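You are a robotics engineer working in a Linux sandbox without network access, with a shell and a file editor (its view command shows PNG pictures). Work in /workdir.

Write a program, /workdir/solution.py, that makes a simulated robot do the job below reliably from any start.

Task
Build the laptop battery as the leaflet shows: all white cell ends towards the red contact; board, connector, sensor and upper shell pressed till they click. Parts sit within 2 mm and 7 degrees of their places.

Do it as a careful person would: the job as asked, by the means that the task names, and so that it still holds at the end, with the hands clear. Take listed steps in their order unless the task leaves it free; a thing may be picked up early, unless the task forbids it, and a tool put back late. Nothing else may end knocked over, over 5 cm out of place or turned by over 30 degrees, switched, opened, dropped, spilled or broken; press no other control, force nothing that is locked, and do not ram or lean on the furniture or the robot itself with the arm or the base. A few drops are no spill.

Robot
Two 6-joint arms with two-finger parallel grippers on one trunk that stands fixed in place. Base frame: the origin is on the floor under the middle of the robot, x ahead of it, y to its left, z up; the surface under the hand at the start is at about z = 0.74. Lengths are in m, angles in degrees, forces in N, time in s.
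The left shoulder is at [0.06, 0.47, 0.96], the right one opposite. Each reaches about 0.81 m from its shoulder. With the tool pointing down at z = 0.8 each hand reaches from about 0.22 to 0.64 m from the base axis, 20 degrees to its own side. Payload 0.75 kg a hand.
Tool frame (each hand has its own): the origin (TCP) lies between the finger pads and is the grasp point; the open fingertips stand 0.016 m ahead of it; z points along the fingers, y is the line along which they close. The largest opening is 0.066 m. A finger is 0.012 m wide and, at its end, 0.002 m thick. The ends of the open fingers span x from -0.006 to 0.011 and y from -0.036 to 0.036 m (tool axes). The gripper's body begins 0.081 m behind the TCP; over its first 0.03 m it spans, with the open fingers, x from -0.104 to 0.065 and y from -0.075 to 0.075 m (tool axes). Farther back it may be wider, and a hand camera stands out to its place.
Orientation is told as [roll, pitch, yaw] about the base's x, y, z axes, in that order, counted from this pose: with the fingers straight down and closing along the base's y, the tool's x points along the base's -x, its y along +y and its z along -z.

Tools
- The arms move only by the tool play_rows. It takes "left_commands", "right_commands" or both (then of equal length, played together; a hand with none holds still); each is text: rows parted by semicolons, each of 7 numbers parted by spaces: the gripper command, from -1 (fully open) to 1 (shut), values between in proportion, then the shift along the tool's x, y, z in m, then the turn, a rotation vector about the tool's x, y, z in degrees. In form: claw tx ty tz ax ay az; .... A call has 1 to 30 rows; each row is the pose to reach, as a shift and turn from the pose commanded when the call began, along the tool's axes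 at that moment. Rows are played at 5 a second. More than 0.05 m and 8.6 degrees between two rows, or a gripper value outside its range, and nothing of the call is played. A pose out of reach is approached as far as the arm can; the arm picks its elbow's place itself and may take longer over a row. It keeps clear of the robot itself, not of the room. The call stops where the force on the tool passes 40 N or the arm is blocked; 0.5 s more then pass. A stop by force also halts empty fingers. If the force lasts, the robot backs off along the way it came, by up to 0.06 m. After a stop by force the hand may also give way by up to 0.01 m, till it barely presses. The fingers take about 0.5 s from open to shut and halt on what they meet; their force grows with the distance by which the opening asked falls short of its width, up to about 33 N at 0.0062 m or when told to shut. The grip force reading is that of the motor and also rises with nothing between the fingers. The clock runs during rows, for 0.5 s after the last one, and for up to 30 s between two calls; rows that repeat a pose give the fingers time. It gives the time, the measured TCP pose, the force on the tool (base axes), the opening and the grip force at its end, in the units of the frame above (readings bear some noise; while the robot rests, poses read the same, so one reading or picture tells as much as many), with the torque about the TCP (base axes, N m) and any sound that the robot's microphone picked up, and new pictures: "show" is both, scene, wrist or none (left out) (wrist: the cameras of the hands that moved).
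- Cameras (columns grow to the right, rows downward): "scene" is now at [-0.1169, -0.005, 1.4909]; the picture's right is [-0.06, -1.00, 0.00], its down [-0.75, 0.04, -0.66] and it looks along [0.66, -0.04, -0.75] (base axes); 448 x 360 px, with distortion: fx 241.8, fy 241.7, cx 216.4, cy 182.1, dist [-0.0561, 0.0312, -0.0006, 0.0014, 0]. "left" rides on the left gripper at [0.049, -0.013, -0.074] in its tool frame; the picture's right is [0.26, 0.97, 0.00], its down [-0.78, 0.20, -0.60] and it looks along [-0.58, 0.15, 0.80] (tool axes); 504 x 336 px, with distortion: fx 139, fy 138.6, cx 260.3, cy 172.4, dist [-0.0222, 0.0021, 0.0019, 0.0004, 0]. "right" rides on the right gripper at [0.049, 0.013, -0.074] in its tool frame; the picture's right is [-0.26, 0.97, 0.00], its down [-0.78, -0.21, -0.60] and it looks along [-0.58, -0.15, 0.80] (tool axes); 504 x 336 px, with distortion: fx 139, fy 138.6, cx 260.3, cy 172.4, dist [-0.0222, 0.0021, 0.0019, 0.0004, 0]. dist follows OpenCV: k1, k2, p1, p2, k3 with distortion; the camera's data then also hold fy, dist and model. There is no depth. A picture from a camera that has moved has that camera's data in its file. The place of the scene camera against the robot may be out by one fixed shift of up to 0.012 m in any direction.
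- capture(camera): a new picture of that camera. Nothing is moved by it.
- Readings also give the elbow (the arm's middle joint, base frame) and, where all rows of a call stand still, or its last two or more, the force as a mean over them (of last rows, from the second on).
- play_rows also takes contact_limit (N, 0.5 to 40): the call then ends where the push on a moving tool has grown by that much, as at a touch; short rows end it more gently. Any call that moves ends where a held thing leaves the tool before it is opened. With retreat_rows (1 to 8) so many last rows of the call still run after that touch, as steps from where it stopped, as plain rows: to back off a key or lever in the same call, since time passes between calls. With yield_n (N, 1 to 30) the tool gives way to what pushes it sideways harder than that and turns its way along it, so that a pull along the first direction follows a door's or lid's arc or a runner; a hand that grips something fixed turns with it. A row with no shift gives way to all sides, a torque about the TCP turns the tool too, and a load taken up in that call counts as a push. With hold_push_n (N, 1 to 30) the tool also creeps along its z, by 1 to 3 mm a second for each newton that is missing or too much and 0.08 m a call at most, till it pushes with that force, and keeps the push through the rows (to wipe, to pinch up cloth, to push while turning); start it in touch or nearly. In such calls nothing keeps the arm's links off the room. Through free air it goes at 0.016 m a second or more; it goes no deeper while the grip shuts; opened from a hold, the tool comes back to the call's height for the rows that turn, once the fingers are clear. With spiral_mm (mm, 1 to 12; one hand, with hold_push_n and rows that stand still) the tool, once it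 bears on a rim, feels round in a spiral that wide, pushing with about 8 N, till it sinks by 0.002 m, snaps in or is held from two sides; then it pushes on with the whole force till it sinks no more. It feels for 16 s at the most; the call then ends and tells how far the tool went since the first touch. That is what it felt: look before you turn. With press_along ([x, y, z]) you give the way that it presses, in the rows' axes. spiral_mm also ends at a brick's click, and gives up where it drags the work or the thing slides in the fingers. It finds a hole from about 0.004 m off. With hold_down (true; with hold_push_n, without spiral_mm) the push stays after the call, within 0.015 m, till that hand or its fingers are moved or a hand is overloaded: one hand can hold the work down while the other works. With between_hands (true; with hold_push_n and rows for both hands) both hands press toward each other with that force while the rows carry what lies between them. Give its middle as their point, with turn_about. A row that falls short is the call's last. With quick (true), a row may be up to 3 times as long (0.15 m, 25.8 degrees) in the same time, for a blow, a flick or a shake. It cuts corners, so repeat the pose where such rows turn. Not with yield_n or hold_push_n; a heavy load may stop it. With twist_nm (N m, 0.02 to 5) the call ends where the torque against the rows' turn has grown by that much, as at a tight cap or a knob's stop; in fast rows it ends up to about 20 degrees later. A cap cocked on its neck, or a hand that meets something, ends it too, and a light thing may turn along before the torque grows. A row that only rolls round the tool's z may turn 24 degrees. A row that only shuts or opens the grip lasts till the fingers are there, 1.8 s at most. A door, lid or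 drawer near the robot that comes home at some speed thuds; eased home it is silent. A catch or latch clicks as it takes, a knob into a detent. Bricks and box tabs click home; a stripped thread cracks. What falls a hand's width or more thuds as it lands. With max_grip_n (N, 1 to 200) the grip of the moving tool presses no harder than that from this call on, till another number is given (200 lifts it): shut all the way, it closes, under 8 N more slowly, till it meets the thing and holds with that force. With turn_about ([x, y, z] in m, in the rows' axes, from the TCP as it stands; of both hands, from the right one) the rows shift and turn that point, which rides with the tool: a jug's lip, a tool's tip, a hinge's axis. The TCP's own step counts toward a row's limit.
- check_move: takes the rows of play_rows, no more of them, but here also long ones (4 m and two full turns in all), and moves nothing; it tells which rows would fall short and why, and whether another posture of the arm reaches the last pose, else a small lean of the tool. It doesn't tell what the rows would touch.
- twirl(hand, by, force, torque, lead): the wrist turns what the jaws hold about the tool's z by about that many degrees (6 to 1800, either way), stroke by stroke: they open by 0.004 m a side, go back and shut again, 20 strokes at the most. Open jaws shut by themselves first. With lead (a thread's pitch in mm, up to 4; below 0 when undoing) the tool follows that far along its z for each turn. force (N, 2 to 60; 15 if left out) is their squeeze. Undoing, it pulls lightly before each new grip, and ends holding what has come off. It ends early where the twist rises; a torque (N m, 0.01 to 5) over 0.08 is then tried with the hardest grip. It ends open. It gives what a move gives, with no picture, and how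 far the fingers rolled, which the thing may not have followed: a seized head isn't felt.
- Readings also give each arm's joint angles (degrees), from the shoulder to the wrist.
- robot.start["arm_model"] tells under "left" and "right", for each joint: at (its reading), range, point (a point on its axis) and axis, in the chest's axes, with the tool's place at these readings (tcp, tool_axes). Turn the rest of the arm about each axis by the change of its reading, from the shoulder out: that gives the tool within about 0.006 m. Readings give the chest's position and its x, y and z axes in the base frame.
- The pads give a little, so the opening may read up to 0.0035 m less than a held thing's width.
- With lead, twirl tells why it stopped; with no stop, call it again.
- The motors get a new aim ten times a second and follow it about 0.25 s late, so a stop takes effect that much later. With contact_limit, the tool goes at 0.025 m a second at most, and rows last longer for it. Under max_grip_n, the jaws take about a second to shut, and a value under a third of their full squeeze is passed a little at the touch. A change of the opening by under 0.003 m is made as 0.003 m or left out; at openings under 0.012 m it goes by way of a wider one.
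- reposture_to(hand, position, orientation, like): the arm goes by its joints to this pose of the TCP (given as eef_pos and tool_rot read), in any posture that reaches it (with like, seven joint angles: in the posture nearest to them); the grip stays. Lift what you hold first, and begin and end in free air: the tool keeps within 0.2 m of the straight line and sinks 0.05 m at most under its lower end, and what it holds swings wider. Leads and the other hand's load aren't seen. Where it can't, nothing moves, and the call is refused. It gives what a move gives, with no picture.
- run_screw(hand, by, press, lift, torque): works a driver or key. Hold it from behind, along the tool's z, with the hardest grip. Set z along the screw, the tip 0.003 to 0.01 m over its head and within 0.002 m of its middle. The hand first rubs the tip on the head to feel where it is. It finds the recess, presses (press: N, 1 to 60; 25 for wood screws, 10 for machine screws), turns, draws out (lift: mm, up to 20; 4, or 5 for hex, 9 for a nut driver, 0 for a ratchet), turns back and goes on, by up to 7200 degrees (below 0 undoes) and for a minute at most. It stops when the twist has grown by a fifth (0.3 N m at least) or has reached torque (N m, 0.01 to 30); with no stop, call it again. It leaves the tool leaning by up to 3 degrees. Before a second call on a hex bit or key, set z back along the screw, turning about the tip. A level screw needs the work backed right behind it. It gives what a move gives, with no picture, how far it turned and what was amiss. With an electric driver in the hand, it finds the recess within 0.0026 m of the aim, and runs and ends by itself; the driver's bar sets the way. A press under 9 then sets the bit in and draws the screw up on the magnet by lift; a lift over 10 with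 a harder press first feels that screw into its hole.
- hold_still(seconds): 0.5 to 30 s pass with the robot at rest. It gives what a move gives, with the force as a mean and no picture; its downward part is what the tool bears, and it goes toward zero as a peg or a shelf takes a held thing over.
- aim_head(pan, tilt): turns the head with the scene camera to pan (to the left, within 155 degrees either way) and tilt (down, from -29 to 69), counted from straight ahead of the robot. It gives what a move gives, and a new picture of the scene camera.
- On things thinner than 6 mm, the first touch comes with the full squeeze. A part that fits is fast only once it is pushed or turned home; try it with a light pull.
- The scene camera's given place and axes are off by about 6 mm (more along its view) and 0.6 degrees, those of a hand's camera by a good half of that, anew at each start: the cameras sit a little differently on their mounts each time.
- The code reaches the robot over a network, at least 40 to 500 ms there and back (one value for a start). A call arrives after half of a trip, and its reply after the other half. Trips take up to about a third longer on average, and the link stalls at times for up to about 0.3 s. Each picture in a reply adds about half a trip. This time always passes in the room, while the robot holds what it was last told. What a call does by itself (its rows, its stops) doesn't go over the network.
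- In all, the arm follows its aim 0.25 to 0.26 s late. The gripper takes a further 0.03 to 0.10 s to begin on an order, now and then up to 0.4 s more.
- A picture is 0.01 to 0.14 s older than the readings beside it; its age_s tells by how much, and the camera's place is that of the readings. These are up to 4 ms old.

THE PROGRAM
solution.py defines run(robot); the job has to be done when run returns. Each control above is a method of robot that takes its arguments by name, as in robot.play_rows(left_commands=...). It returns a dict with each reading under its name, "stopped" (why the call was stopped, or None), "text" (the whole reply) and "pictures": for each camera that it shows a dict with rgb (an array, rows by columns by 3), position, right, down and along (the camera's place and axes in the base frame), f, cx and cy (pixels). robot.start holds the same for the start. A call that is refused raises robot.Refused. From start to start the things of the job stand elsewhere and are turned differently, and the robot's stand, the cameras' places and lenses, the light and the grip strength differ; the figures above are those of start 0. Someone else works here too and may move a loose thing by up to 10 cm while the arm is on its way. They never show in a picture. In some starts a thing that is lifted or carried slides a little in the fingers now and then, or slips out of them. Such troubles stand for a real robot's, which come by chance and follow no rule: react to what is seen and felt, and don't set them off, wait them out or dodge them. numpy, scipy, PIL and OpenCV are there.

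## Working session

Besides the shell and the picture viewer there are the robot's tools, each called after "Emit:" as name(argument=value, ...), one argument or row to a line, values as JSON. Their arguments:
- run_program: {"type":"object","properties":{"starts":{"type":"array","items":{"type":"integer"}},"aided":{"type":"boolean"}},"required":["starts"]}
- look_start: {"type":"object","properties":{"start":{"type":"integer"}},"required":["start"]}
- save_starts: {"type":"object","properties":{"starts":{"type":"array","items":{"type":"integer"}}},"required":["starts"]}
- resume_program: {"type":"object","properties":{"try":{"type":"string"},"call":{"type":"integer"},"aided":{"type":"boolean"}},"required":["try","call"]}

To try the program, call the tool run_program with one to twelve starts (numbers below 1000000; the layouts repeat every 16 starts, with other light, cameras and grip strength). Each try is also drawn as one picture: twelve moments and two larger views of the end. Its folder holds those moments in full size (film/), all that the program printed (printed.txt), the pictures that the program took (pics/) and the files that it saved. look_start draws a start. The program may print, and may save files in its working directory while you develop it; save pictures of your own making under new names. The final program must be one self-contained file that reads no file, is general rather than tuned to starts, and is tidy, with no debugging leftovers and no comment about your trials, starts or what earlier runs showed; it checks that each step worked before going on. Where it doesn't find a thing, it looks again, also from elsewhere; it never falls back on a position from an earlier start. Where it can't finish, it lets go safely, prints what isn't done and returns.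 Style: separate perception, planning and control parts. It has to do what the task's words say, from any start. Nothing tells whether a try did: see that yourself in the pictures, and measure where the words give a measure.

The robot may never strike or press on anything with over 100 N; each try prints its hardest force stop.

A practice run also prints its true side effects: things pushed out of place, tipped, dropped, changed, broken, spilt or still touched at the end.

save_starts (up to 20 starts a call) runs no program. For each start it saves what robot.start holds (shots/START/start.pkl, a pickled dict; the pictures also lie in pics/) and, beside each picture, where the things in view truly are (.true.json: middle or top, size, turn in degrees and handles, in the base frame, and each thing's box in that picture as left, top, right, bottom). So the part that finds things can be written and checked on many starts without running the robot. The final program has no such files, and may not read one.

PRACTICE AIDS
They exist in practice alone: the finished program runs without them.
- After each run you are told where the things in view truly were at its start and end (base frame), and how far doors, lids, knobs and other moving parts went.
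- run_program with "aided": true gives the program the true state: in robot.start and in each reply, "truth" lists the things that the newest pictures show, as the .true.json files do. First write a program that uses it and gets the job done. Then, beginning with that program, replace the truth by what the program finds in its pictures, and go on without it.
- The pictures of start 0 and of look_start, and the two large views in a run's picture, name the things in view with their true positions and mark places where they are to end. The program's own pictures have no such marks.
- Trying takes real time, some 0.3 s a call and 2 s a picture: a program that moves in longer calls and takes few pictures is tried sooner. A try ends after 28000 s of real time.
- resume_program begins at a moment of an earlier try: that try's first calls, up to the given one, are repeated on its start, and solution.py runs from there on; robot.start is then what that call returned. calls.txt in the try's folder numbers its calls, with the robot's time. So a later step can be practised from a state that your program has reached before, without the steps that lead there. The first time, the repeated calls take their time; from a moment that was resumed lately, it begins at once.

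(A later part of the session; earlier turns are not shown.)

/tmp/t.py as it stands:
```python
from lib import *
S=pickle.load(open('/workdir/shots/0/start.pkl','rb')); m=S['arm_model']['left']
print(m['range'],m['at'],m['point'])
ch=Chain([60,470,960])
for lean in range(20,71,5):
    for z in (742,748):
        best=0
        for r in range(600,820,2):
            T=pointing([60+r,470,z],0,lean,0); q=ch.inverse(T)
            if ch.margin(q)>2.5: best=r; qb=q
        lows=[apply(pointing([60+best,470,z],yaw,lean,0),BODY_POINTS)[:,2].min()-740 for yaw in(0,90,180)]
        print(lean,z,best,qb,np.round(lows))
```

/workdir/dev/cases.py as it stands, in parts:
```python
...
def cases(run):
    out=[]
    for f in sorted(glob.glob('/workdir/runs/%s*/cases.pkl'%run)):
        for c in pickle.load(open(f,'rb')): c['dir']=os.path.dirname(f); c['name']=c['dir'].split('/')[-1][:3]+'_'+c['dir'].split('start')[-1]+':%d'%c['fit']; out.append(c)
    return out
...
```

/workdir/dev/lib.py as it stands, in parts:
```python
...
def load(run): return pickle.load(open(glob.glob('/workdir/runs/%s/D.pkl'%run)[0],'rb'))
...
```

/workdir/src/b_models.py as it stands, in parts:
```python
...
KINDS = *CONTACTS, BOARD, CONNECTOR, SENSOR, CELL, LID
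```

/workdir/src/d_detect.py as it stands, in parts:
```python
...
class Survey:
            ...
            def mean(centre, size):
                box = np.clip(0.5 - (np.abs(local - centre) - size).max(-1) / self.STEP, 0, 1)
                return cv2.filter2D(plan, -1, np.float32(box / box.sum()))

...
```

```bash
cd /workdir && sed -n '/STEP 4/,$p' runs/021_start114/log.txt | cut -c1-220 | head -120
```

```text
[290 520] === STEP 4 control board cpu 81
[290 520] plan control board 6.8 (right,False) (left,True) (right,True) [530.8 -411.0 743.1]
[292 528]  fit 113 lying control board agr 0.32 len 827 [2.2 -3.7 -0.2 -0.2 2.3 0.4] share 0.77 [0.0 -1214.6]
[292 528]    truth lying err [-0.0 -0.7 -0.1] tool [0.6 0.4 0.2] start off 3.7 tilt 93 
[292 528]  fit 114 lying control board agr 0.27 len 658 [-2.0 3.7 0.6 1.5 2.8 0.5] share 0.57 [0.0 -980.8]
[292 528]    truth lying err [15.8 -27.9 0.7] tool [31.7 0.3 5.0] start off 36.3 tilt 93 
[292 528]  fit 115 lying control board agr 0.32 len 826 [-7.8 13.6 -0.2 -0.2 2.4 0.4] share 0.77 [0.0 -1206.2]
[292 528]    truth lying err [0.0 -0.7 -0.1] tool [0.6 0.3 0.2] start off 16.3 tilt 93 
[292 528]  fit 116 lying control board agr 0.21 len 698 [-3.9 6.6 -0.5 -3.8 -0.2 -0.1] share 0.50 [0.0 -727.6]
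[292 528]    truth lying err [-16.1 26.9 -0.4] tool [-30.9 0.5 -5.2] start off 23.7 tilt 93 
[292 528]  fit 117 lying control board agr 0.22 len 699 [6.1 -10.7 -0.4 -3.0 0.2 -0.0] share 0.50 [0.0 -717.1]
[292 528]    truth lying err [-16.1 26.9 -0.3] tool [-30.9 0.5 -5.3] start off 43.7 tilt 93 
[293 531]  fit 118 lying control board agr 0.31 len 1810 [-0.2 0.2 0.0 -0.3 0.2 -0.0] share 0.58 [0.0]
[293 531]    truth lying err [-0.2 -0.5 -0.1] tool [0.3 0.4 0.1] start off 0.7 tilt 93 
[295 534] at the grasp right [-0.6 0.1 0.2]
[296 536] gap 17.5 of 18.0
[297 537]  fit 119 held control board agr 0.32 len 1032 [0.5 0.1 0.7 -0.2 1.4 0.6] share 0.51 [0.0]
[297 537]    truth held err [0.0 -0.6 0.3] tool [0.5 0.3 -0.2] start off 0.2 tilt 88 
[297 537] plan control board 5.7 (right,False) (left,True) (right,True) [532.0 -414.6 766.3]
[299 545]  fit 120 held control board agr 0.38 len 1032 [-0.2 -0.0 0.3 0.0 0.4 -0.1] share 0.85 [0.0]
[299 545]    truth held err [0.6 -0.2 -0.2] tool [-0.4 0.5 -0.1] start off 0.6 tilt 80 
[302 552]  fit 121 offered control board agr 0.16 len 454 [-0.3 -0.9 -1.7 -0.8 0.3 0.6] share 0.56 [0.0]
[302 552]    truth offered err [-0.7 -2.1 -1.9] tool [1.1 -1.1 2.4] start off 1.3 tilt 80 
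[303 554]  fit 122 offered control board agr 0.18 len 1002 [-0.5 1.2 0.2 -0.3 0.7 0.0] share 0.31 [0.0]
[303 554]    truth offered err [-1.2 -0.9 -1.6] tool [1.5 -1.2 1.1] start off 2.9 tilt 80 
[304 556] at the grasp left [1.0 -0.3 0.2]
[305 558] gap 17.3 of 18.0
[309 566]  fit 123 held control board agr 0.27 len 413 [-0.4 -0.1 -0.1 -0.3 0.1 -0.7] share 0.59 [0.0]
[309 566]    truth held err [-0.4 -0.5 -1.3] tool [1.1 -0.4 0.8] start off 1.7 tilt 80 
[309 566] plan control board 3.9 (left,False) (right,True) [417.6 -42.5 838.7]
[310 571]  fit 124 held control board agr 0.33 len 392 [0.2 -0.2 -0.0 -0.1 0.0 -0.6] share 0.78 [0.0]
[310 571]    truth held err [-0.1 -0.0 -1.6] tool [0.2 0.9 1.3] start off 1.6 tilt 54 
[312 577]  fit 125 offered control board agr 0.22 len 1011 [-0.3 -2.4 1.6 1.2 0.7 1.3] share 0.49 [0.0]
[312 577]    truth offered err [0.5 -3.4 1.1] tool [1.2 -0.4 -3.4] start off 1.5 tilt 54 
[313 579]  fit 126 offered control board agr 0.22 len 2138 [-0.4 -1.6 1.0 1.9 -0.0 0.1] share 0.53 [0.0]
[313 579]    truth offered err [0.1 -5.1 3.0] tool [0.4 0.2 -5.9] start off 4.0 tilt 54 
[314 581] at the grasp right [-0.7 0.3 0.2]
[315 582] gap 0.5 of 6.2
[315 582] TROUBLE the fingers have not got the control board
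[317 586] STOPPED stopped in row 7 (left hand): the held thing left the tool; the commanded pose is now the measured one
[318 588] plan control board 4.4 (left,False) (right,True) [391.8 0.7 853.0]
[321 594] TROUBLE the control board has slipped out
[329 622] SOUND ['heard: thud, thud, thud']
[334 637] found control board (-0.3,454,-528,743) (-0.44,491,-50,745) (-0.51,422,-514,743) (-0.62,481,-502,743) (-0.93,436,-499,743)
[355 702] found control board (-0.75,422,-524,743) (-0.82,478,-517,743) (-1.1,461,-489,743) (-1.11,433,-496,743) (-1.18,479,-501,743)
[377 768] found control board (-0.76,422,-524,743) (-0.83,478,-517,743) (-1.09,433,-496,743) (-1.14,461,-489,743) (-1.16,479,-501,743)
[399 834] found control board (-0.78,425,-524,743) (-1.02,481,-509,743) (-1.06,461,-489,743) (-1.11,433,-496,743) (-1.14,446,-488,743)
[399 834] real 1030 cpu 103
```

```bash
cd /workdir && sed -n '/STEP 4/,$p' runs/021_start121/log.txt | grep -v "fit .* shell" | cut -c1-200 | sed -n '30,190p'
```

```text
[180 406] plan control board 3.7 (left,False) [413.6 -19.5 878.7]
[181 410]  fit 83 held control board agr 0.23 len 286 [0.1 -0.2 0.4 0.2 1.5 0.8] share 0.28 [0.0]
[181 410]    truth held err [-0.2 -0.9 -1.8] tool [-0.4 -0.2 1.9] start off 1.2 tilt 5 
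[182 412]  fit 85 held control board agr 0.22 len 282 [-0.1 0.1 -0.1 -0.4 -0.2 0.0] share 0.20 [0.0]
[182 412]    truth held err [-0.2 -0.8 -1.3] tool [-0.4 -0.2 1.5] start off 1.7 tilt 4 
[183 414] hover toe 12.5 heel 19.4 back 2.2 across -0.5
[184 416] dip toe 7.4 heel 13.4 back -0.4 across 3.0 wanted 0.7
[186 419]  fit 87 held control board agr 0.20 len 290 [0.3 0.1 -0.0 -0.8 0.2 0.2] share 0.13 [0.0]
[186 419]    truth held err [-0.4 -1.2 -1.6] tool [-0.7 -0.4 1.9] start off 2.1 tilt 4 
[189 422] hover toe 11.7 heel 18.3 back 3.0 across 0.5
[190 424] dip toe 1.0 heel 7.9 back 4.2 across 0.5 wanted 0.7
[191 426] slide toe 0.6 heel 7.1 back -1.3 across -0.3
[192 427] heel toe -0.9 heel 3.0 back -1.5 across -0.7
[193 428] level toe 1.3 heel 1.1 back -1.6 across -0.5
[194 430]  fit 89 held control board agr 0.26 len 201 [0.1 -0.0 0.1 -0.7 -0.2 -0.1] share -0.03 [0.0]
[194 430]    truth held err [0.4 -1.1 -2.3] tool [-0.2 0.5 2.5] start off 2.5 tilt 1 
[194 430] down toe -0.2 heel -0.4 back -0.2 across 0.2
[194 430] rise 3.3
[200 438] regripped gap 4.1 [-0.2 -0.3 0.3]
[201 439] press 6 reads 12 [-0.2 0.7 -1.9]
[202 440] press 8 reads 12 [-0.3 0.8 -1.9]
[203 441] press 10 reads 13 [-0.2 0.8 -2.0]
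[204 442] press 12 reads 25 [-0.3 0.8 -2.1]
[205 444] press 14 reads 16 [-0.4 0.9 -2.1]
[206 444] press 16 reads 17 [-0.3 1.0 -2.2]
[207 446] press 18 reads 23 [-0.3 1.1 -2.1]
[208 447] press 20 reads 23 [-0.5 1.8 -3.9]
[209 448] press 22 reads 27 [-0.6 1.9 -4.1]
[210 449] press 24 reads 25 [-0.6 2.2 -4.3]
[211 450] press 26 reads 32 [-0.7 2.6 -4.8]
[211 450] rise 1.2
[217 458] regripped gap 0.3 [-0.6 1.5 -2.7]
[218 459] press 6 reads 16 [-1.3 0.8 -1.2]
[219 460] press 8 reads 15 [-1.3 0.8 -1.3]
[220 461] press 10 reads 17 [-1.3 0.9 -1.3]
[221 462] press 12 reads 15 [-1.4 0.9 -1.3]
[222 463] press 14 reads 18 [-1.5 1.0 -1.3]
[223 464] press 16 reads 18 [-1.4 1.1 -1.4]
[224 465] press 18 reads 20 [-1.6 1.1 -1.4]
[225 466] press 20 reads 18 [-1.6 1.3 -1.7]
[226 467] press 22 reads 30 [-1.6 1.4 -2.0]
[227 468] STOPPED stopped in row 2 (left hand): the force on the tool passed its limit at 40 N (the readings are from after the stop); the commanded pose is now the measured one
[227 468] TROUBLE the left arm was stopped
[242 512] found control board (0.19,517,25,745) (-0.46,452,-467,743) (-0.54,528,86,743) (-0.86,506,-446,743) (-0.99,469,-444,743)
[242 512] plan control board inf None [517.0 25.0 745.1]
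[242 512] pull left [488.8 10.2 760.9] [0.4 -0.4 -0.8] [63.0 -0.0 -0.0]
[243 526]  fit 90 lying control board agr 0.11 len 281 [-2.1 -1.2 5.9 -2.1 -8.0 -5.7] share 0.38 [-179.1 0.0]
[243 526]    truth lying err [5.9 -1.2 -6.0] tool [-3.1 1.6 7.7] start off 14.3 tilt 1 
[243 526] TROUBLE the control board is not where it was seen
[264 583] found control board (-0.27,513,25,745) (-0.91,455,-476,743) (-1.13,508,-464,743) (-1.25,501,-446,743) (-1.37,454,-461,743)
[283 643] found control board (-0.18,513,22,745) (-0.85,455,-476,743) (-1.12,508,-464,743) (-1.24,501,-446,743) (-1.35,454,-461,743)
[302 702] found control board (-0.24,513,25,745) (-0.83,455,-476,743) (-1.08,508,-464,743) (-1.14,498,-444,743) (-1.28,454,-461,743)
[302 702] real 870 cpu 96
```

```bash
cd /workdir && sed -n '/STEP 4/,$p' runs/021_start121/log.txt | grep "fit .* shell"; grep -n "SOUND" runs/021_start121/log.txt; ls runs/021_start121/pics | tail -80 | grep png | tr '\n' ' '; sed -n '195,232p' runs/021_start121/calls.txt | cut -c1-200
```

```text
[181 410]  fit 82 shell left agr 0.38 len 1804 [0.8 -0.7 0.2 -0.9 -0.4 -0.4]
[182 412]  fit 84 shell left agr 0.37 len 1847 [0.1 0.1 0.1 -0.3 -0.4 0.1]
[186 419]  fit 86 shell left agr 0.39 len 1745 [0.0 -0.4 0.1 -0.2 -0.4 -0.4]
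[194 430]  fit 88 shell left agr 0.39 len 1838 [0.1 0.5 0.8 -0.5 -0.2 0.2]
290_left.png 291_left.png 293_right.png 294_right.png 295_right.png 296_right.png 298_right.png 299_right.png 300_right.png 302_scene.png 303_left.png 305_left.png 307_left.png 308_left.png 309_left.png 310_left.png 312_left.png 314_right.png 315_right.png 316_right.png 317_right.png 318_right.png 319_right.png 320_right.png 322_scene.png 323_left.png 325_left.png 327_left.png 328_left.png 329_left.png 330_left.png 331_left.png 334_right.png 335_right.png 336_right.png 337_right.png 338_right.png 339_right.png 340_right.png 342_scene.png 195 433.1 s play_rows
196 434.2 s play_rows
197 435.2 s play_rows
198 436.3 s play_rows
199 438.1 s play_rows
200 439.3 s play_rows
201 440.3 s play_rows
202 441.4 s play_rows
203 442.4 s play_rows
204 443.5 s play_rows
205 444.5 s play_rows
206 445.6 s play_rows
207 446.6 s play_rows
208 447.7 s play_rows
209 448.8 s play_rows
210 449.8 s play_rows
211 451.1 s play_rows
212 452.5 s play_rows
213 453.6 s play_rows
214 454.6 s play_rows
215 455.7 s play_rows
216 457.5 s play_rows
217 458.6 s play_rows
218 459.6 s play_rows
219 460.7 s play_rows
220 461.7 s play_rows
221 462.8 s play_rows
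222 463.9 s play_rows
223 464.9 s play_rows
224 466.1 s play_rows
225 467.1 s play_rows
226 468.2 s play_rows
227 469.1 s reposture_to
228 470.3 s play_rows
229 472.4 s play_rows
230 475.9 s play_rows
231 480.6 s play_rows
232 481.9 s play_rows
```

```bash
cd /workdir && cat dev/fits.py dev/at.py dev/t_calls.py; dev/py dev/fits.py 021_start114 119 120 121 122 123 124 125 126
```

```text
import sys,glob,cv2
from mont import mont
ims=[]
for a in sys.argv[1:]:
    if '_' in a: run=glob.glob('/workdir/runs/%s*/fit'%a)[0]; continue
    i,j=map(int,(a.split('-')*2)[:2]) if '-' in a else (int(a),int(a))
    ims+=[cv2.imread('%s/%03d.jpg'%(run,k)) for k in range(i,j+1)]
ims=[i for i in ims if i is not None]
mont(ims,min(5,len(ims)),'v/a.png')
# at.py RUN x y z n0 n1 [radius]: crops round a base-frame point in all pictures (told poses)
from lib import *
run=glob.glob('/workdir/runs/%s*'%sys.argv[1])[0]; P=np.array(list(map(float,sys.argv[2:5]))); n0,n1=int(sys.argv[5]),int(sys.argv[6]); R=float(sys.argv[7]) if len(sys.argv)>7 else 70
far=float(sys.argv[8]) if len(sys.argv)>8 else 330
ims=[]
for f in sorted(glob.glob(run+'/pics/*.json'),key=lambda f:int(os.path.basename(f).split('_')[0])):
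    n=int(os.path.basename(f).split('_')[0])
    if not n0<=n<=n1 or 'true' in f: continue
    j=json.load(open(f)); j['rgb']=cv2.imread(f[:-5]+'.png')[:,:,::-1]; v=View(j); p=apply(inv(v.pose),P); px=v.pixels(p)
    if p[2]<20 or not v.inside(px) or (np.linalg.norm(p)>far and 'scene' not in f): continue
    h=R*v.lens[0,0]/p[2]; z=110/h*(1 if 'scene' in f else -1); M=np.array([[z,0,110-z*px[0]],[0,z,110-z*px[1]]])
    im=cv2.warpAffine(v.rgb.astype(np.uint8)[:,:,::-1],M,(220,220),flags=cv2.INTER_CUBIC); im=((im/255.)**.7*255).astype(np.uint8)
    cv2.circle(im,(110,110),2,(255,0,255),-1); cv2.putText(im,os.path.basename(f)[:-5],(3,13),0,.45,(0,255,255),1); ims.append(im)
print(len(ims))
if len(ims)>36: ims=[ims[int(k)] for k in np.linspace(0,len(ims)-1,36)]
ims+= [0*ims[0]]*(-len(ims)%6); cv2.imwrite('/workdir/v/a.png',np.vstack([np.hstack(ims[k:k+6]) for k in range(0,len(ims),6)]))
# t_calls.py RUN step t0 t1
from lib import *
run,k,t0,t1=sys.argv[1],int(sys.argv[2]),float(sys.argv[3]),float(sys.argv[4])
calls=pickle.load(open(glob.glob('/workdir/runs/%s*'%run)[0]+'/calls.pkl','rb')); B,arms,P=load_state(run,k)
for c in calls:
    if t0<c[5]<t1:
        arm=arms[c[0]=='right']; T=arm.calibration.tool(c[2]); Tc=arm.calibration.tool(c[1])
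        print(c[0][0],'%.1f'%c[5],fmt:=(T@TIP)[:3,3].round(1),'z',T[:3,2],'cmd',((Tc@TIP)-(T@TIP))[:3,3].round(1),'F',c[6][:3].round(),'gap %.1f/%.0f'%(c[7],c[8]))
```

View /workdir/v/a.png

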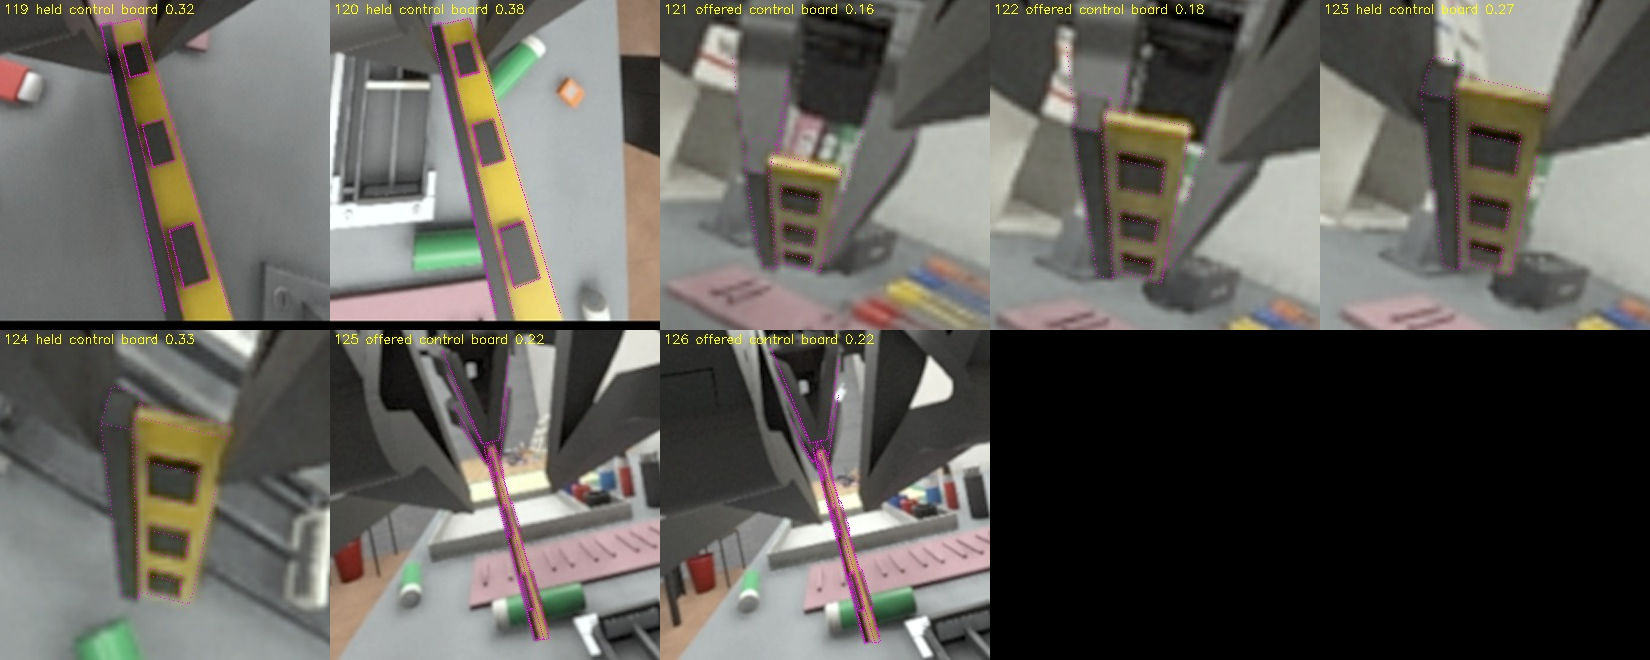

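```bash
cd /workdir && cat > dev/t2.py <<'E'
from lib import *
rows=collections.defaultdict(list)
for f in sorted(glob.glob('runs/0[12]*/cases.pkl')):
    if int(f[5:8])<17: continue
    C=pickle.load(open(f,'rb')); first=None
    for c in C:
        if c['tag']!='offered' or c['true'] is None: continue
        R=c['views'][-1]['tool'][:3,:3]; at=c['true']['at']
        if len(c['views'])==1: first=c
        elif first is not None:
            rows[KINDS[c['kind']].name,round(c['holder_gap'])>10].append(np.r_[(first['start'][:3,3]-at)@R,(first['T'][:3,3]-at)@R,(c['T'][:3,3]-at)@R])
for k,v in rows.items():
    v=np.array(v); print(k,len(v),'\n  mean',v.mean(0).round(1),'\n  sd  ',v.std(0).round(1),'\n  max ',np.abs(v).max(0).round(1))
print(np.array(rows['control board',True]).round(1))
g=[c[7] for f in glob.glob('runs/02*/calls.pkl') for c in pickle.load(open(f,'rb')) if c[8]==0 and c[7]<1.5]
print(collections.Counter(np.round(g,1)))
E
dev/py dev/t2.py
```

```text
('control board', True) 43 
  mean [-0.3 -0.2  0.6 -0.2  0.2  0.4 -0.2  0.2  0.3] 
  sd   [1.4 1.7 1.6 1.3 1.7 2.2 1.1 1.4 2.1] 
  max  [3.3 4.  5.  4.  6.7 5.7 3.7 6.  5.9]
('connector', True) 45 
  mean [-0.3  0.   0.3 -0.2  0.   1.2 -0.3  0.   0.9] 
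  sd   [1.3 1.6 1.3 1.5 1.1 2.4 1.5 1.  2. ] 
  max  [4.6 5.6 2.7 6.  3.1 5.9 6.6 2.9 5.2]
('heat sensor', True) 37 
  mean [ 0.1 -1.   1.  -0.4  0.1  1.8 -0.5  0.   1.4] 
  sd   [1.1 3.4 1.6 1.  1.3 1.6 1.1 1.2 1.6] 
  max  [2.8 5.5 4.9 2.2 3.4 4.5 2.5 3.3 4.3]
('battery cell', True) 30 
  mean [-0.2  3.8 -0.8  0.   2.7 -0.  -0.1  2.7 -0.8] 
  sd   [1.1 8.2 2.7 1.3 6.8 4.1 1.2 6.6 4.8] 
  max  [ 3.4 24.7  7.   4.1 21.5  9.8  3.  19.9 12.4]
('connector', False) 8 
  mean [-0.4 -0.7  0.2 -0.8 -0.4  2.1 -1.2 -0.4  2.3] 
  sd   [2.8 0.7 1.3 1.  0.5 1.3 0.6 0.5 1.4] 
  max  [4.3 1.9 2.4 1.9 1.  3.  1.9 1.1 4.4]
('bridge contact', True) 3 
  mean [ 0.6  0.5 -0.1 -1.1  0.3  4.2 -0.6  0.2  1.9] 
  sd   [0.1 1.7 1.2 0.9 1.  0.9 0.9 0.6 0.8] 
  max  [0.7 2.7 1.7 2.4 1.8 5.3 1.9 1.1 2.9]
[[ 0.5  1.9  1.   1.8 -0.1 -0.2  1.4 -0.4 -1.1]
 [-0.  -2.   1.3 -0.8 -0.5  4.  -0.2 -0.8 -2.6]
 [-0.2  0.7  1.3  0.4  1.1  0.6  0.5  0.8  0.4]
 [-0.6  1.4  1.2  0.  -0.3 -0.2 -0.1 -0.4  0. ]
 [-0.6  0.9  0.1 -1.7 -1.3  3.1 -1.2 -1.5 -3.1]
 [-2.7 -2.1  5.  -1.5 -0.6  0.5 -1.2 -0.5 -0.4]
 [-0.8  0.9  1.5 -1.1 -0.3 -1.6 -1.1 -0.2 -1.3]
 [-1.5 -1.4 -0.9  1.  -0.7 -5.7  0.7 -0.1 -3.2]
 [ 0.2 -0.8  1.2  0.9 -0.6 -1.4  0.9 -0.6 -3.1]
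 [ 0.9 -2.3  1.4  0.4  0.2  1.   0.3  0.3  1. ]
 [-2.3 -4.   2.9 -0.5 -0.8  0.5 -0.3 -0.7 -1.2]
 [-1.8 -1.3 -1.1 -1.2  1.8 -0.7 -1.1  1.9 -1.1]
 [-2.1 -2.   1.1 -0.3 -0.2  0.2 -0.3  0.1  2.1]
 [ 0.4  2.4 -1.1 -0.9 -1.2 -1.4 -1.  -1.1 -1.4]
 [-2.9 -1.9  0.7 -1.2 -0.2  1.6 -0.8 -0.2 -2.5]
 [-0.7 -0.6  1.6  0.  -1.1  2.1  0.2 -1.1  0.6]
 [ 3.   1.1  3.8  1.  -0.4  5.2  0.8 -0.6  5. ]
 [ 0.9  0.1  1.4  0.5 -0.2  1.   0.3 -0.2  0.1]
 [-1.4  1.2  0.5 -3.1  0.1  5.7 -2.4 -0.1  1.6]
 [ 0.4  0.6  1.2  0.9 -0.4 -2.3  0.5 -0.3  1.4]
 [-0.   0.2 -0.1  1.8  5.5  2.2  1.1  2.1  2. ]
 [-0.3  0.5  1.   0.2  2.1  3.5  0.4  2.1  2.7]
 [ 1.8  3.1 -1.6  0.7 -0.1 -3.5 -1.  -0.1  1.6]
 [ 0.2  1.8 -2.  -0.2  0.7 -0.5 -0.1  0.7  1.2]
 [ 0.7 -1.8  0.3 -0.4 -0.7  0.5 -0.5 -0.6 -1.2]
 [-3.3 -0.2 -0.9 -0.7  0.8  0.2 -0.7  0.8  0.5]
 [ 0.9  1.2  1.5  0.8 -0.1  0.5 -0.4 -0.1  4. ]
 [-2.8 -3.6  3.4 -0.1 -0.2 -0.2  0.2  0.5  2.2]
 [ 2.4  1.4 -2.1  1.5  0.5 -0.1  0.8  0.5  0.8]
 [ 0.4 -0.6 -0.3  0.6 -0.1 -0.7  0.6 -0.  -0.6]
 [ 0.3  0.4  2.3  0.2  0.1 -0.  -0.1  0.1  1.6]
 [ 0.7 -1.  -0.8  1.3  1.3  0.5  1.1  1.1  0.3]
 [-1.6 -1.  -2.  -2.4 -1.3 -3.2  0.1 -1.4 -0.3]
 [-1.1 -0.7  1.6  0.6 -1.   1.3  0.4 -1.   2.2]
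 [-1.2 -1.7 -0.4 -0.8 -1.  -1.4 -0.8 -0.6 -0.5]
 [-1.2  0.5  1.5 -0.  -0.1  0.4  0.  -0.2  0.9]
 [-0.2 -0.7  1.1  1.2 -1.1  2.4  1.5 -1.2  1.1]
 [ 0.3 -0.8 -1.1  0.3 -0.3 -4.   0.4  0.2 -5.9]
 [ 0.7 -2.6  1.3  0.8 -1.8  0.3  0.6 -1.3  0.5]
 [ 1.   1.5  1.2 -0.3  1.8  2.6 -0.4  1.7  1.9]
 [ 0.5  2.6 -1.5 -3.7  6.7  1.  -3.3  6.   0.7]
 [-0.4 -1.9  1.4 -4.   3.7  2.9 -3.7  3.7  3.3]
 [ 0.4  3.1 -0.9  0.6  0.9 -0.1  0.4  0.9  0.8]]
Counter({np.float64(0.0): 459, np.float64(0.3): 13, np.float64(0.5): 2, np.float64(0.7): 2})
```

```bash
cd /workdir && dev/py dev/t_calls.py 021_start121 4 410 475; dev/py dev/at.py 021_start121 519 20 750 190 275 90
```

```text
l 412.3 [503.2  45.6 772.1] z [-0.01 -0.29 -0.96] cmd [ 3.6 -2.3  6.5] F [-2.  2.  3.] gap 4.1/0
l 414.1 [504.4  45.9 771.4] z [-0.01 -0.29 -0.96] cmd [ 4.7 -3.7 10.2] F [-18.  14.   2.] gap 4.1/0
l 415.9 [507.8  43.4 765.6] z [-0.   -0.29 -0.96] cmd [ 3.1 -2.2  4.5] F [-8.  8.  5.] gap 4.1/0
l 417.1 [508.6  42.9 769.1] z [-0.   -0.3  -0.96] cmd [ 4.9 -4.8 15.3] F [-12.  10.  -0.] gap 4.1/0
l 418.6 [503.   48.9 771.2] z [-0.02 -0.28 -0.96] cmd [ 8.3 -6.1 28.1] F [-1.  1. -6.] gap 4.1/0
l 420.3 [504.6  45.5 772.5] z [-0.02 -0.29 -0.96] cmd [ 5.4 -3.   9.7] F [-15.  13.   2.] gap 4.1/0
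l 421.3 [504.7  45.5 772.2] z [-0.02 -0.29 -0.96] cmd [ 5.5 -2.5  9.5] F [-14.  12.   2.] gap 4.1/0
l 422.4 [505.7  46.5 770.5] z [-0.03 -0.29 -0.96] cmd [ 4.6 -3.  10.7] F [-11.   7.   2.] gap 4.1/0
l 424.2 [505.7  47.6 760. ] z [-0.03 -0.29 -0.96] cmd [ 2.5 -2.4  4.9] F [-3.  2.  7.] gap 4.1/0
l 425.7 [504.4  42.2 759.3] z [-0.03 -0.29 -0.96] cmd [-0.5 -9.1 10.3] F [-16.  14.   2.] gap 4.1/0
l 426.9 [504.2  42.4 755.6] z [-0.03 -0.32 -0.95] cmd [ 4.5 -9.7 27.8] F [ 21. -18.  -6.] gap 4.1/0
l 428.4 [504.5  42.9 754.4] z [-0.02 -0.36 -0.93] cmd [ 7.1 -7.4 27. ] F [ 14. -11.  -6.] gap 4.1/0
l 429.9 [504.3  44.4 753.6] z [-0.03 -0.35 -0.93] cmd [ 2.1  3.2 -1. ] F [-6.  3.  9.] gap 4.1/0
l 431.7 [504.2  44.2 754.9] z [-0.03 -0.35 -0.94] cmd [ 7.  -4.9 17.4] F [-10.   8.  -0.] gap 4.1/0
l 433.1 [504.   43.7 755.4] z [-0.03 -0.36 -0.93] cmd [ 7.1 -4.3 16.8] F [-2.  2. -0.] gap 11.2/11
l 434.2 [505.5  43.  761. ] z [-0.02 -0.36 -0.93] cmd [ 7.3 -5.3 27. ] F [ 19. -14.  -6.] gap 11.2/11
l 435.2 [503.   45.1 757. ] z [-0.03 -0.35 -0.94] cmd [ 3.1 -2.3  6.7] F [-8.  6.  3.] gap 11.2/11
l 436.3 [503.8  44.2 757.3] z [-0.03 -0.35 -0.93] cmd [ 7.6 -7.6 28.7] F [ 16. -14.  -7.] gap 11.2/11
l 438.1 [504.3  44.  758.4] z [-0.03 -0.36 -0.93] cmd [ 7.2 -7.3 27.7] F [-2.  2.  0.] gap 4.1/0
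l 439.3 [504.   44.6 756.4] z [-0.03 -0.35 -0.94] cmd [-3.9  3.5 -6.7] F [-5.  4. 10.] gap 4.1/0
l 440.3 [504.   44.7 756.4] z [-0.03 -0.34 -0.94] cmd [ -5.8   5.4 -11.2] F [ 4. -3. 10.] gap 4.1/0
l 441.4 [504.   44.8 756.3] z [-0.03 -0.34 -0.94] cmd [ -7.7   7.4 -15.5] F [-2.  1. 13.] gap 4.1/0
l 442.4 [504.   44.8 756.2] z [-0.02 -0.33 -0.94] cmd [ -9.6   9.4 -19.8] F [ 16. -13.  14.] gap 4.1/0
l 443.5 [503.9  44.8 756.2] z [-0.02 -0.33 -0.94] cmd [-11.4  11.4 -24.2] F [-5.  2. 15.] gap 4.1/0
l 444.5 [503.9  44.9 756.1] z [-0.01 -0.32 -0.95] cmd [-13.4  13.5 -28.5] F [-4.  2. 16.] gap 4.1/0
l 445.6 [504.   45.  756.2] z [-0.01 -0.32 -0.95] cmd [-15.4  15.5 -32.8] F [ 11. -10.  17.] gap 4.1/0
l 446.6 [503.8  45.8 754.4] z [-0.01 -0.32 -0.95] cmd [-17.1  16.9 -35.2] F [ 8. -9. 20.] gap 4.1/0
l 447.7 [503.7  45.9 754.2] z [-0.01 -0.31 -0.95] cmd [-19.   19.  -39.3] F [ 11. -11.  21.] gap 4.1/0
l 448.8 [503.7  46.2 753.9] z [-0.   -0.31 -0.95] cmd [-21.   20.9 -43.2] F [ 8. -9. 22.] gap 4.1/0
l 449.8 [503.6  46.5 753.5] z [-0.   -0.3  -0.95] cmd [-22.9  22.8 -46.8] F [ 17. -15.  22.] gap 4.1/0
l 451.1 [504.2  46.  755.2] z [-0.   -0.3  -0.95] cmd [ 6.1 -4.7 16.9] F [-10.   8.  -0.] gap 4.1/0
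l 452.5 [505.   45.5 757.4] z [ 0.   -0.31 -0.95] cmd [ 5.4 -4.1 14.7] F [ 3. -3.  0.] gap 11.2/11
l 453.6 [504.6  45.  761.4] z [-0.   -0.3  -0.95] cmd [ 8.7 -6.  26.7] F [-3.  3. -5.] gap 11.2/11
l 454.6 [506.1  44.3 761.5] z [ 0.   -0.31 -0.95] cmd [ 7.1 -4.9 24.3] F [ 19. -17.  -4.] gap 11.2/11
l 455.7 [506.1  44.3 761.6] z [ 0.   -0.31 -0.95] cmd [ 7.1 -4.9 24.2] F [ 18. -15.  -4.] gap 11.2/11
l 457.5 [505.5  44.1 761.2] z [ 0.   -0.31 -0.95] cmd [ 7.6 -4.7 24.6] F [ 19. -15.  -0.] gap 0.3/0
l 458.6 [504.2  44.8 760. ] z [-0.   -0.3  -0.95] cmd [-3.4  2.4 -6.9] F [-9.  7. 11.] gap 0.3/0
l 459.6 [504.2  44.9 760. ] z [-0.   -0.3  -0.95] cmd [ -5.5   4.  -11.2] F [-8.  5. 11.] gap 0.3/0
l 460.7 [504.2  44.9 759.9] z [ 0.   -0.3  -0.95] cmd [ -7.6   5.6 -15.4] F [-6.  5. 15.] gap 0.3/0
l 461.7 [504.1  45.  760. ] z [ 0.   -0.3  -0.96] cmd [ -9.6   7.2 -19.7] F [-4.  4. 14.] gap 0.3/0
l 462.8 [504.   45.1 759.9] z [ 0.   -0.29 -0.96] cmd [-11.5   8.8 -23.9] F [-5.  4. 16.] gap 0.3/0
l 463.9 [504.1  45.1 759.8] z [ 0.01 -0.29 -0.96] cmd [-13.8  10.5 -28. ] F [ 2. -2. 18.] gap 0.3/0
l 464.9 [503.9  45.1 759.8] z [ 0.01 -0.29 -0.96] cmd [-15.7  12.3 -32.2] F [-5.  4. 19.] gap 0.3/0
l 466.1 [503.9  45.3 759.5] z [ 0.01 -0.28 -0.96] cmd [-17.8  13.9 -35.9] F [ 4. -2. 18.] gap 0.7/0
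l 467.1 [503.9  45.4 759.2] z [ 0.01 -0.28 -0.96] cmd [-20.   15.6 -39.7] F [ 14. -12.  24.] gap 0.7/0
l 468.2 [504.6  44.9 759.3] z [ 0.02 -0.28 -0.96] cmd [-22.9  18.  -43.9] F [ 8. -8.  1.] gap 0.3/0
l 470.3 [504.9  44.4 762.7] z [ 0.02 -0.28 -0.96] cmd [ 6.3 -4.6 15.4] F [-14.  11.   0.] gap 0.3/0
l 472.4 [504.5  56.5 797.9] z [ 0.01 -0.28 -0.96] cmd [ 5.6 -4.3 29.4] F [ 15. -12.  -6.] gap 0.3/0
14
```

```bash
cd /workdir && cat dev/t.py; cat dev/cases.py; dev/py dev/t.py 4
```

```text
from cases import *
import re
K=int(sys.argv[1]); rows=[]
for d in sorted(glob.glob('/workdir/runs/01[4-9]*')+glob.glob('/workdir/runs/02*')):
    if not os.path.exists(d+'/cases.pkl'): continue
    cs=cases(os.path.basename(d)); L=open(d+'/log.txt').read().split('\n'); s=int(d.split('start')[-1]); out=[]
    cs=[c for c in cs if c['dir']==d]
    k=-1; felt=0; cur=None
    for l in L:
        m=re.search(r'=== STEP (\d+)',l)
        if m: k=int(m.group(1))
        if k!=K: continue
        m=re.match(r'\[(\d+) \d+\] (.*)',l)
        if not m: continue
        n,t=int(m.group(1)),m.group(2)
        if t.startswith('felt'): felt=float(t.split()[-1])
        if t.startswith('down'): down=t
        if t.startswith('press'):
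            f=int(t.split()[1])
            if f==6:
                c=[c for c in cs if c['kind']==K-1 and c['views'][-1]['n']<=n and c['true']][-1]; cur=None
                if c['tag']=='held':
                    H=inv(c['views'][-1]['tool'])@c['T']; tips=apply(inv(H),[(-2.1,0,16),(7.8,0,16)]); v=c['views'][-1]
                    cur=dict(run=os.path.basename(d),low=tips[:,2].min(),felt=felt,lean=np.degrees(np.arccos(-v['tool'][2,2])),side=v['side'],res='FAIL',gap=v['gap'],q=v['q'],down=down,y=tips[:,1].mean(),err=c['T'][2,3]-c['true']['at'][2]); rows.append(cur)
            if cur: cur['f']=f; cur['mv']=t[t.index('['):]
        elif 'snap' in t and cur: cur['res']='ok'
        elif t.startswith(('review','plan')): cur=None
for r in sorted(rows,key=lambda r:r['low']): print('%-13s %-5s low %4.1f y %4.1f felt %4.1f err %4.1f lean %2.0f gap %.1f %s %2d %-18s q %s %s'%(r['run'],r['side'],r['low'],r['y'],r['felt'],r['err'],r['lean'],r['gap'],r['res'],r['f'],r['mv'],r['q'].round(),r['down'][5:]))
from lib import *
def cases(run):
    out=[]
    for f in sorted(glob.glob('/workdir/runs/%s*/cases.pkl'%run)):
        for c in pickle.load(open(f,'rb')): c['dir']=os.path.dirname(f); c['name']=c['dir'].split('/')[-1][:3]+'_'+c['dir'].split('start')[-1]+':%d'%c['fit']; out.append(c)
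    return out
@functools.lru_cache(None)
def pics_of(d,side):
    fs=sorted(glob.glob('%s/pics/*_%s.json'%(d,side)),key=lambda f:int(os.path.basename(f).split('_')[0])); js=[json.load(open(f)) for f in fs]
    return fs,js,np.array([j['position'] for j in js])*1000
def view_of(c,w):
    fs,js,P=pics_of(c['dir'],w['side']); s=1 if w['side']=='left' else -1
    T=Chain([60,470*s,960]).forward(w['q']); p=apply(T,[49,-13*s,-74])
    n=np.array([int(os.path.basename(f).split('_')[0]) for f in fs])
    d=np.linalg.norm(P-p,axis=1); k=np.argmin(d+0.02*abs(n-w['n']*1.08)) if 'told' not in w else np.argmin(np.linalg.norm(P-w['told'],axis=1)+1e-4*abs(n-w['n']))
    j=dict(js[k]); j['rgb']=cv2.imread(fs[k][:-5]+'.png')[:,:,::-1]
    v=View(j,w['gain']); v.pose,v.tool,v.gap,v.q=w['pose'],w['tool'],w['gap'],w['q']; v.off=apply(inv(T),P[k]); v.file=fs[k]; v.side=w['side']; return v
def crop(v,T,kind,size=420,hmax=65,gamma=.6,flip=-1):
    px=v.project(apply(T,np.concatenate(kind.shape.corners)))
    lo,hi=px.min(0).clip(0),px.max(0).clip(max=(503,335)); m=(lo+hi)/2; h=min(max(hi-lo)/2+6,hmax)
    z=size/2/h*flip; M=np.array([[z,0,size/2-z*m[0]],[0,z,size/2-z*m[1]]])
    im=cv2.warpAffine(v.rgb.clip(0,255).astype(np.uint8)[:,:,::-1],M,(size,size),flags=cv2.INTER_CUBIC)
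    return ((im/255.)**gamma*255).astype(np.uint8),M
def draw(im,M,v,bodies,others=(),col=(255,0,255)):
    o=Outline(v,bodies,others,400)
    if len(o.edge):
        for u,w in o.locate(o.edges(bodies))[0]@M[:,:2].T+M[:,2]:
            if 0<=u<im.shape[1]-1 and 0<=w<im.shape[0]-1: im[int(w+.5),int(u+.5)]=col
    return im
017_start79   left  low -1.0 y  2.9 felt  0.0 err -2.0 lean  1 gap 4.2 FAIL 26 [-0.6 0.4 -0.4]    q [ -39.   52.   63.   -3.   67. -131.] toe 0.8 heel 1.0 back 0.4 across 0.4
019_start89   left  low -0.8 y 31.4 felt  0.0 err  1.0 lean 18 gap 4.2 FAIL 18 [-0.3 0.4 -1.2]    q [-40.  66.  37. -12.  67.  55.] toe 1.6 heel 4.2 back 0.9 across -0.1
019_start82   right low -0.1 y -0.5 felt  0.0 err -5.0 lean  5 gap 4.1 FAIL 22 [-1.0 -0.7 -1.9]   q [ 44.  62.  44.   5.  72. 134.] toe 1.9 heel -0.1 back -0.5 across 0.1
019_start90   left  low  0.0 y  0.0 felt  0.0 err -1.9 lean  4 gap 4.1 ok 20 [-0.4 1.0 -1.2]    q [ -36.   57.   53.   -7.   66. -126.] toe 0.4 heel -0.3 back 0.5 across 0.1
020_start102  left  low  0.1 y -1.5 felt  0.0 err -1.8 lean  3 gap 4.1 FAIL 26 [0.1 0.1 -1.1]     q [-36.  46.  75.  -3.  59.  56.] toe 1.2 heel -1.0 back -0.7 across -0.4
014_start44   left  low  0.3 y 12.4 felt  0.0 err -1.9 lean 11 gap 4.0 ok 14 [-1.3 0.7 -1.0]    q [ -45.   62.   44.   -5.   69. -128.] toe -0.3 heel 0.4 back 0.1 across -0.7
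016_start54   left  low  0.4 y  0.7 felt  0.0 err -1.7 lean  2 gap 4.0 ok 10 [-0.7 0.2 -1.7]    q [-37.  46.  76.  -1.  57.  54.] toe 0.2 heel 0.3 back -0.2 across 0.3
021_start121  left  low  0.4 y 31.6 felt  0.0 err -2.3 lean 21 gap 4.1 FAIL 26 [-0.7 2.6 -4.8]    q [-39.  64.  42. -16.  63.  59.] toe -0.2 heel -0.4 back -0.2 across 0.2
021_start121  left  low  0.4 y 31.6 felt  0.0 err -2.3 lean 21 gap 4.1 FAIL 22 [-1.6 1.4 -2.0]    q [-39.  64.  42. -16.  63.  59.] toe -0.2 heel -0.4 back -0.2 across 0.2
021_start110  left  low  0.4 y -0.1 felt  0.0 err -0.8 lean  3 gap 4.1 ok 20 [-1.0 0.9 -2.9]    q [ -36.   44.   80.   -2.   53. -125.] toe -0.8 heel 1.1 back 0.5 across -0.6
016_start57   left  low  0.5 y 32.8 felt  0.0 err -1.0 lean 20 gap 4.1 FAIL 18 [-0.4 0.5 -1.0]    q [-39.  65.  40. -15.  65.  58.] toe -0.1 heel 0.1 back -0.2 across -0.5
019_start85   left  low  0.6 y  1.0 felt  0.0 err -1.5 lean  2 gap 4.1 FAIL  6 [-0.6 0.2 -0.9]    q [ -42.   59.   50.   -5.   71. -135.] toe 1.5 heel -2.6 back -0.5 across 0.3
021_start122  left  low  0.6 y  1.0 felt  0.0 err  0.2 lean 12 gap 4.1 ok 16 [-1.8 1.5 -2.6]    q [ -33.   54.   60.  -14.   59. -121.] toe 0.7 heel 1.5 back -0.5 across 0.1
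020_start107  left  low  0.7 y -1.2 felt  0.0 err -0.4 lean  2 gap 4.2 ok 14 [-1.1 -0.1 -1.2]   q [ -36.   60.   48.   -4.   71. -126.] toe 1.7 heel -0.5 back -0.3 across 0.6
014_start41   left  low  0.9 y 21.9 felt  0.0 err  0.0 lean 20 gap 4.2 ok 18 [-1.5 0.1 -0.8]    q [-40.  64.  42. -13.  61.  57.] toe 0.8 heel 1.1 back -0.2 across 1.3
014_start45   left  low  1.0 y 11.5 felt  0.0 err -1.6 lean 10 gap 4.0 ok 18 [-1.8 -0.1 -1.0]   q [ -45.   61.   46.   -6.   65. -131.] toe -0.9 heel -0.4 back 0.1 across 0.6
019_start91   left  low  1.1 y  0.8 felt  0.0 err -1.1 lean  1 gap 3.9 ok  8 [-0.1 -0.5 -1.3]   q [ -36.   60.   47.   -4.   72. -126.] toe 0.8 heel -1.2 back -0.2 across 0.5
019_start93   left  low  1.2 y -1.1 felt  0.0 err  0.8 lean 12 gap 4.0 ok 14 [-1.6 0.7 -0.9]    q [ -46.   62.   44.   -7.   64. -130.] toe 1.9 heel 1.6 back 0.4 across 0.6
017_start64   left  low  1.2 y  0.2 felt  0.0 err -1.3 lean 11 gap 4.1 ok  8 [-1.0 -0.3 -1.1]   q [ -46.   58.   51.   -9.   59. -130.] toe 0.5 heel -1.2 back 0.4 across 0.3
021_start111  left  low  1.2 y  2.1 felt  0.0 err -2.2 lean  1 gap 4.0 ok 16 [0.0 -0.0 -1.9]    q [ -39.   50.   67.   -3.   62. -131.] toe 0.3 heel -0.7 back -0.3 across -0.7
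020_start109  left  low  1.3 y -0.2 felt  0.0 err -0.3 lean 12 gap 4.3 ok 14 [-1.5 0.4 -1.5]    q [ -46.   61.   45.   -6.   64. -131.] toe 1.4 heel -0.1 back 0.3 across 0.7
020_start96   left  low  1.3 y 33.5 felt  0.0 err -5.9 lean  8 gap 4.0 FAIL 26 [-0.2 -0.3 -2.8]   q [ -44.   56.   55.   -8.   62. -129.] toe 0.8 heel -2.8 back 0.6 across -0.3
017_start67   left  low  1.3 y  1.4 felt  0.0 err -0.4 lean  1 gap 4.1 ok 12 [-0.7 -0.6 -1.5]   q [-42.  53.  61.   2.  66.  49.] toe -0.0 heel 1.1 back -0.2 across 0.4
021_start112  left  low  1.4 y -1.9 felt  0.0 err -1.8 lean 14 gap 4.0 ok 12 [-1.9 1.6 -1.5]    q [ -45.   59.   51.  -12.   58. -127.] toe -0.3 heel -1.4 back 0.7 across 0.4
019_start86   left  low  1.5 y  0.1 felt  0.0 err -2.6 lean  1 gap 3.9 ok 14 [0.2 0.3 -1.4]     q [-38.  47.  73.   2.  61.  52.] toe 0.2 heel -1.4 back -0.4 across 0.0
017_start76   left  low  1.6 y  0.2 felt  0.0 err -0.4 lean 11 gap 4.1 ok 12 [-1.2 0.1 -1.0]    q [ -46.   64.   41.   -5.   69. -129.] toe 1.2 heel -0.0 back 0.3 across 0.7
019_start95   left  low  1.6 y -0.8 felt  0.0 err -0.4 lean 11 gap 4.2 ok 18 [-0.2 1.6 -1.5]    q [-37.  48.  72. -13.  55.  57.] toe 1.1 heel 0.0 back -0.3 across -0.6
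017_start75   left  low  1.6 y  0.6 felt  0.0 err -1.4 lean  4 gap 4.2 ok 14 [-1.0 0.3 -2.2]    q [ -36.   58.   51.   -5.   68. -124.] toe 0.7 heel 0.4 back 0.3 across 0.2
014_start40   left  low  1.7 y 11.6 felt  0.0 err -0.9 lean 10 gap 4.2 ok 14 [-1.1 -0.0 -1.3]   q [ -45.   60.   48.   -6.   64. -135.] toe -0.3 heel 0.4 back -0.0 across 0.6
017_start71   left  low  1.8 y  2.8 felt  0.0 err -1.0 lean  4 gap 4.3 ok 14 [-0.8 -0.5 -1.5]   q [ -43.   55.   57.   -5.   64. -131.] toe 1.6 heel -1.7 back -0.4 across -0.1
016_start50   right low  1.9 y -1.1 felt  0.0 err -0.5 lean  1 gap 3.9 ok 12 [-0.6 -0.2 -1.3]   q [ 45.  67.  33.   1.  81. 136.] toe 0.5 heel 0.5 back -0.5 across 0.2
019_start80   left  low  1.9 y -0.2 felt  0.0 err -0.1 lean  9 gap 4.1 FAIL 26 [-0.8 1.2 -2.6]    q [ -45.   62.   44.   -9.   66. -130.] toe 0.8 heel 0.9 back -0.4 across 0.0
017_start72   left  low  2.0 y 31.3 felt  0.0 err -0.9 lean 12 gap 4.2 FAIL 26 [-0.3 1.4 -2.1]    q [ -44.   55.   59.   -8.   58. -130.] toe -0.1 heel 0.1 back 0.3 across -1.0
017_start68   left  low  2.0 y -0.3 felt  0.0 err -1.5 lean  3 gap 4.1 ok 18 [-0.5 0.2 -1.4]    q [ -32.   40.   88.   -1.   50. -124.] toe -1.9 heel 0.8 back -0.1 across -0.5
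019_start83   left  low  2.0 y 32.6 felt  0.0 err -6.0 lean  8 gap 4.0 FAIL 26 [-0.3 0.5 -1.3]    q [ -36.   44.   79.   -7.   52. -121.] toe -2.1 heel 2.1 back -1.9 across -1.6
019_start87   left  low  2.1 y -1.2 felt  0.0 err -2.4 lean  1 gap 3.8 FAIL 26 [-1.4 0.1 -0.7]    q [-45.  61.  44.  -1.  74.  45.] toe 2.1 heel 1.0 back -0.5 across 1.4
020_start106  left  low  2.2 y  1.0 felt  0.0 err -5.0 lean  4 gap 4.2 FAIL 26 [-0.6 0.1 -2.9]    q [ -36.   57.   54.   -7.   65. -127.] toe 0.3 heel -2.4 back 0.0 across -0.3
021_start115  left  low  2.7 y -0.7 felt  0.0 err -0.1 lean  1 gap 4.2 ok 14 [-0.5 -0.3 -1.4]   q [ -41.   51.   65.    1.   63. -130.] toe 1.6 heel 0.1 back -1.0 across 0.1
021_start123  left  low  2.9 y -1.0 felt  0.0 err -1.7 lean  1 gap 4.0 ok 14 [-1.0 0.3 -1.2]    q [ -37.   61.   44.   -2.   75. -127.] toe -0.1 heel -1.4 back -0.1 across 0.4
017_start69   left  low  2.9 y -0.7 felt  0.0 err  0.4 lean  3 gap 4.1 ok 14 [-1.0 0.9 -1.3]    q [ -42.   56.   54.   -6.   67. -134.] toe 2.1 heel 0.6 back 0.5 across -0.0
014_start34   right low  3.0 y  0.0 felt  0.0 err -2.5 lean  8 gap 4.1 FAIL 26 [-1.3 -1.4 -0.6]   q [ 44.  61.  45.   7.  70. -47.] toe 1.4 heel 1.6 back -2.5 across 1.0
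014_start42   left  low  3.0 y -1.0 felt  0.0 err  0.9 lean  3 gap 4.2 ok 12 [-0.7 0.7 -1.2]    q [-37.  60.  46.  -6.  71.  51.] toe 1.5 heel 2.2 back 0.8 across 0.9
017_start65   left  low  3.3 y -0.9 felt  0.0 err -0.0 lean  2 gap 3.9 ok 12 [-0.2 -0.2 -1.2]   q [ -42.   53.   61.    5.   69. -135.] toe 2.2 heel -0.4 back -0.9 across -0.2
017_start74   left  low  3.4 y  0.5 felt  0.0 err -0.3 lean  4 gap 3.8 ok 14 [-0.9 -0.0 -1.4]   q [-39.  59.  50.   1.  68.  47.] toe -0.6 heel 2.0 back 0.6 across 0.3
020_start98   right low  3.7 y -0.4 felt  0.0 err -0.2 lean  3 gap 4.1 ok 14 [-1.1 0.1 -1.2]    q [ 45.  62.  43.   3.  74. 136.] toe 1.6 heel -0.0 back -0.8 across -0.2
019_start81   left  low  3.7 y  2.6 felt  0.0 err -0.2 lean  5 gap 4.2 ok 16 [-0.6 0.2 -1.1]    q [ -40.   50.   66.   -3.   63. -129.] toe 1.2 heel 0.2 back 0.2 across -0.2
017_start78   left  low  4.1 y  0.0 felt  0.0 err  0.5 lean  2 gap 4.0 ok 14 [-0.8 -0.1 -1.5]   q [-38.  46.  74.   3.  60.  50.] toe 1.0 heel 1.8 back 0.2 across 0.7
014_start37   left  low  4.4 y 12.6 felt  0.0 err -5.1 lean 13 gap 4.1 FAIL 26 [-0.9 0.5 -2.6]    q [ -40.   47.   73.  -11.   47. -129.] toe -2.0 heel -0.2 back -0.7 across -0.5
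014_start34   right low  4.9 y  0.1 felt  0.0 err -2.9 lean  6 gap 4.1 FAIL 26 [-0.8 -0.6 -1.7]   q [ 44.  62.  42.   6.  73. -46.] toe 0.6 heel 1.4 back -0.7 across 0.9
014_start34   right low  5.6 y  3.3 felt  0.0 err -2.9 lean  9 gap 4.1 FAIL 26 [-2.1 -2.1 -2.4]   q [ 44.  60.  46.   9.  68. -48.] toe 0.4 heel 1.6 back -1.1 across 1.1
```

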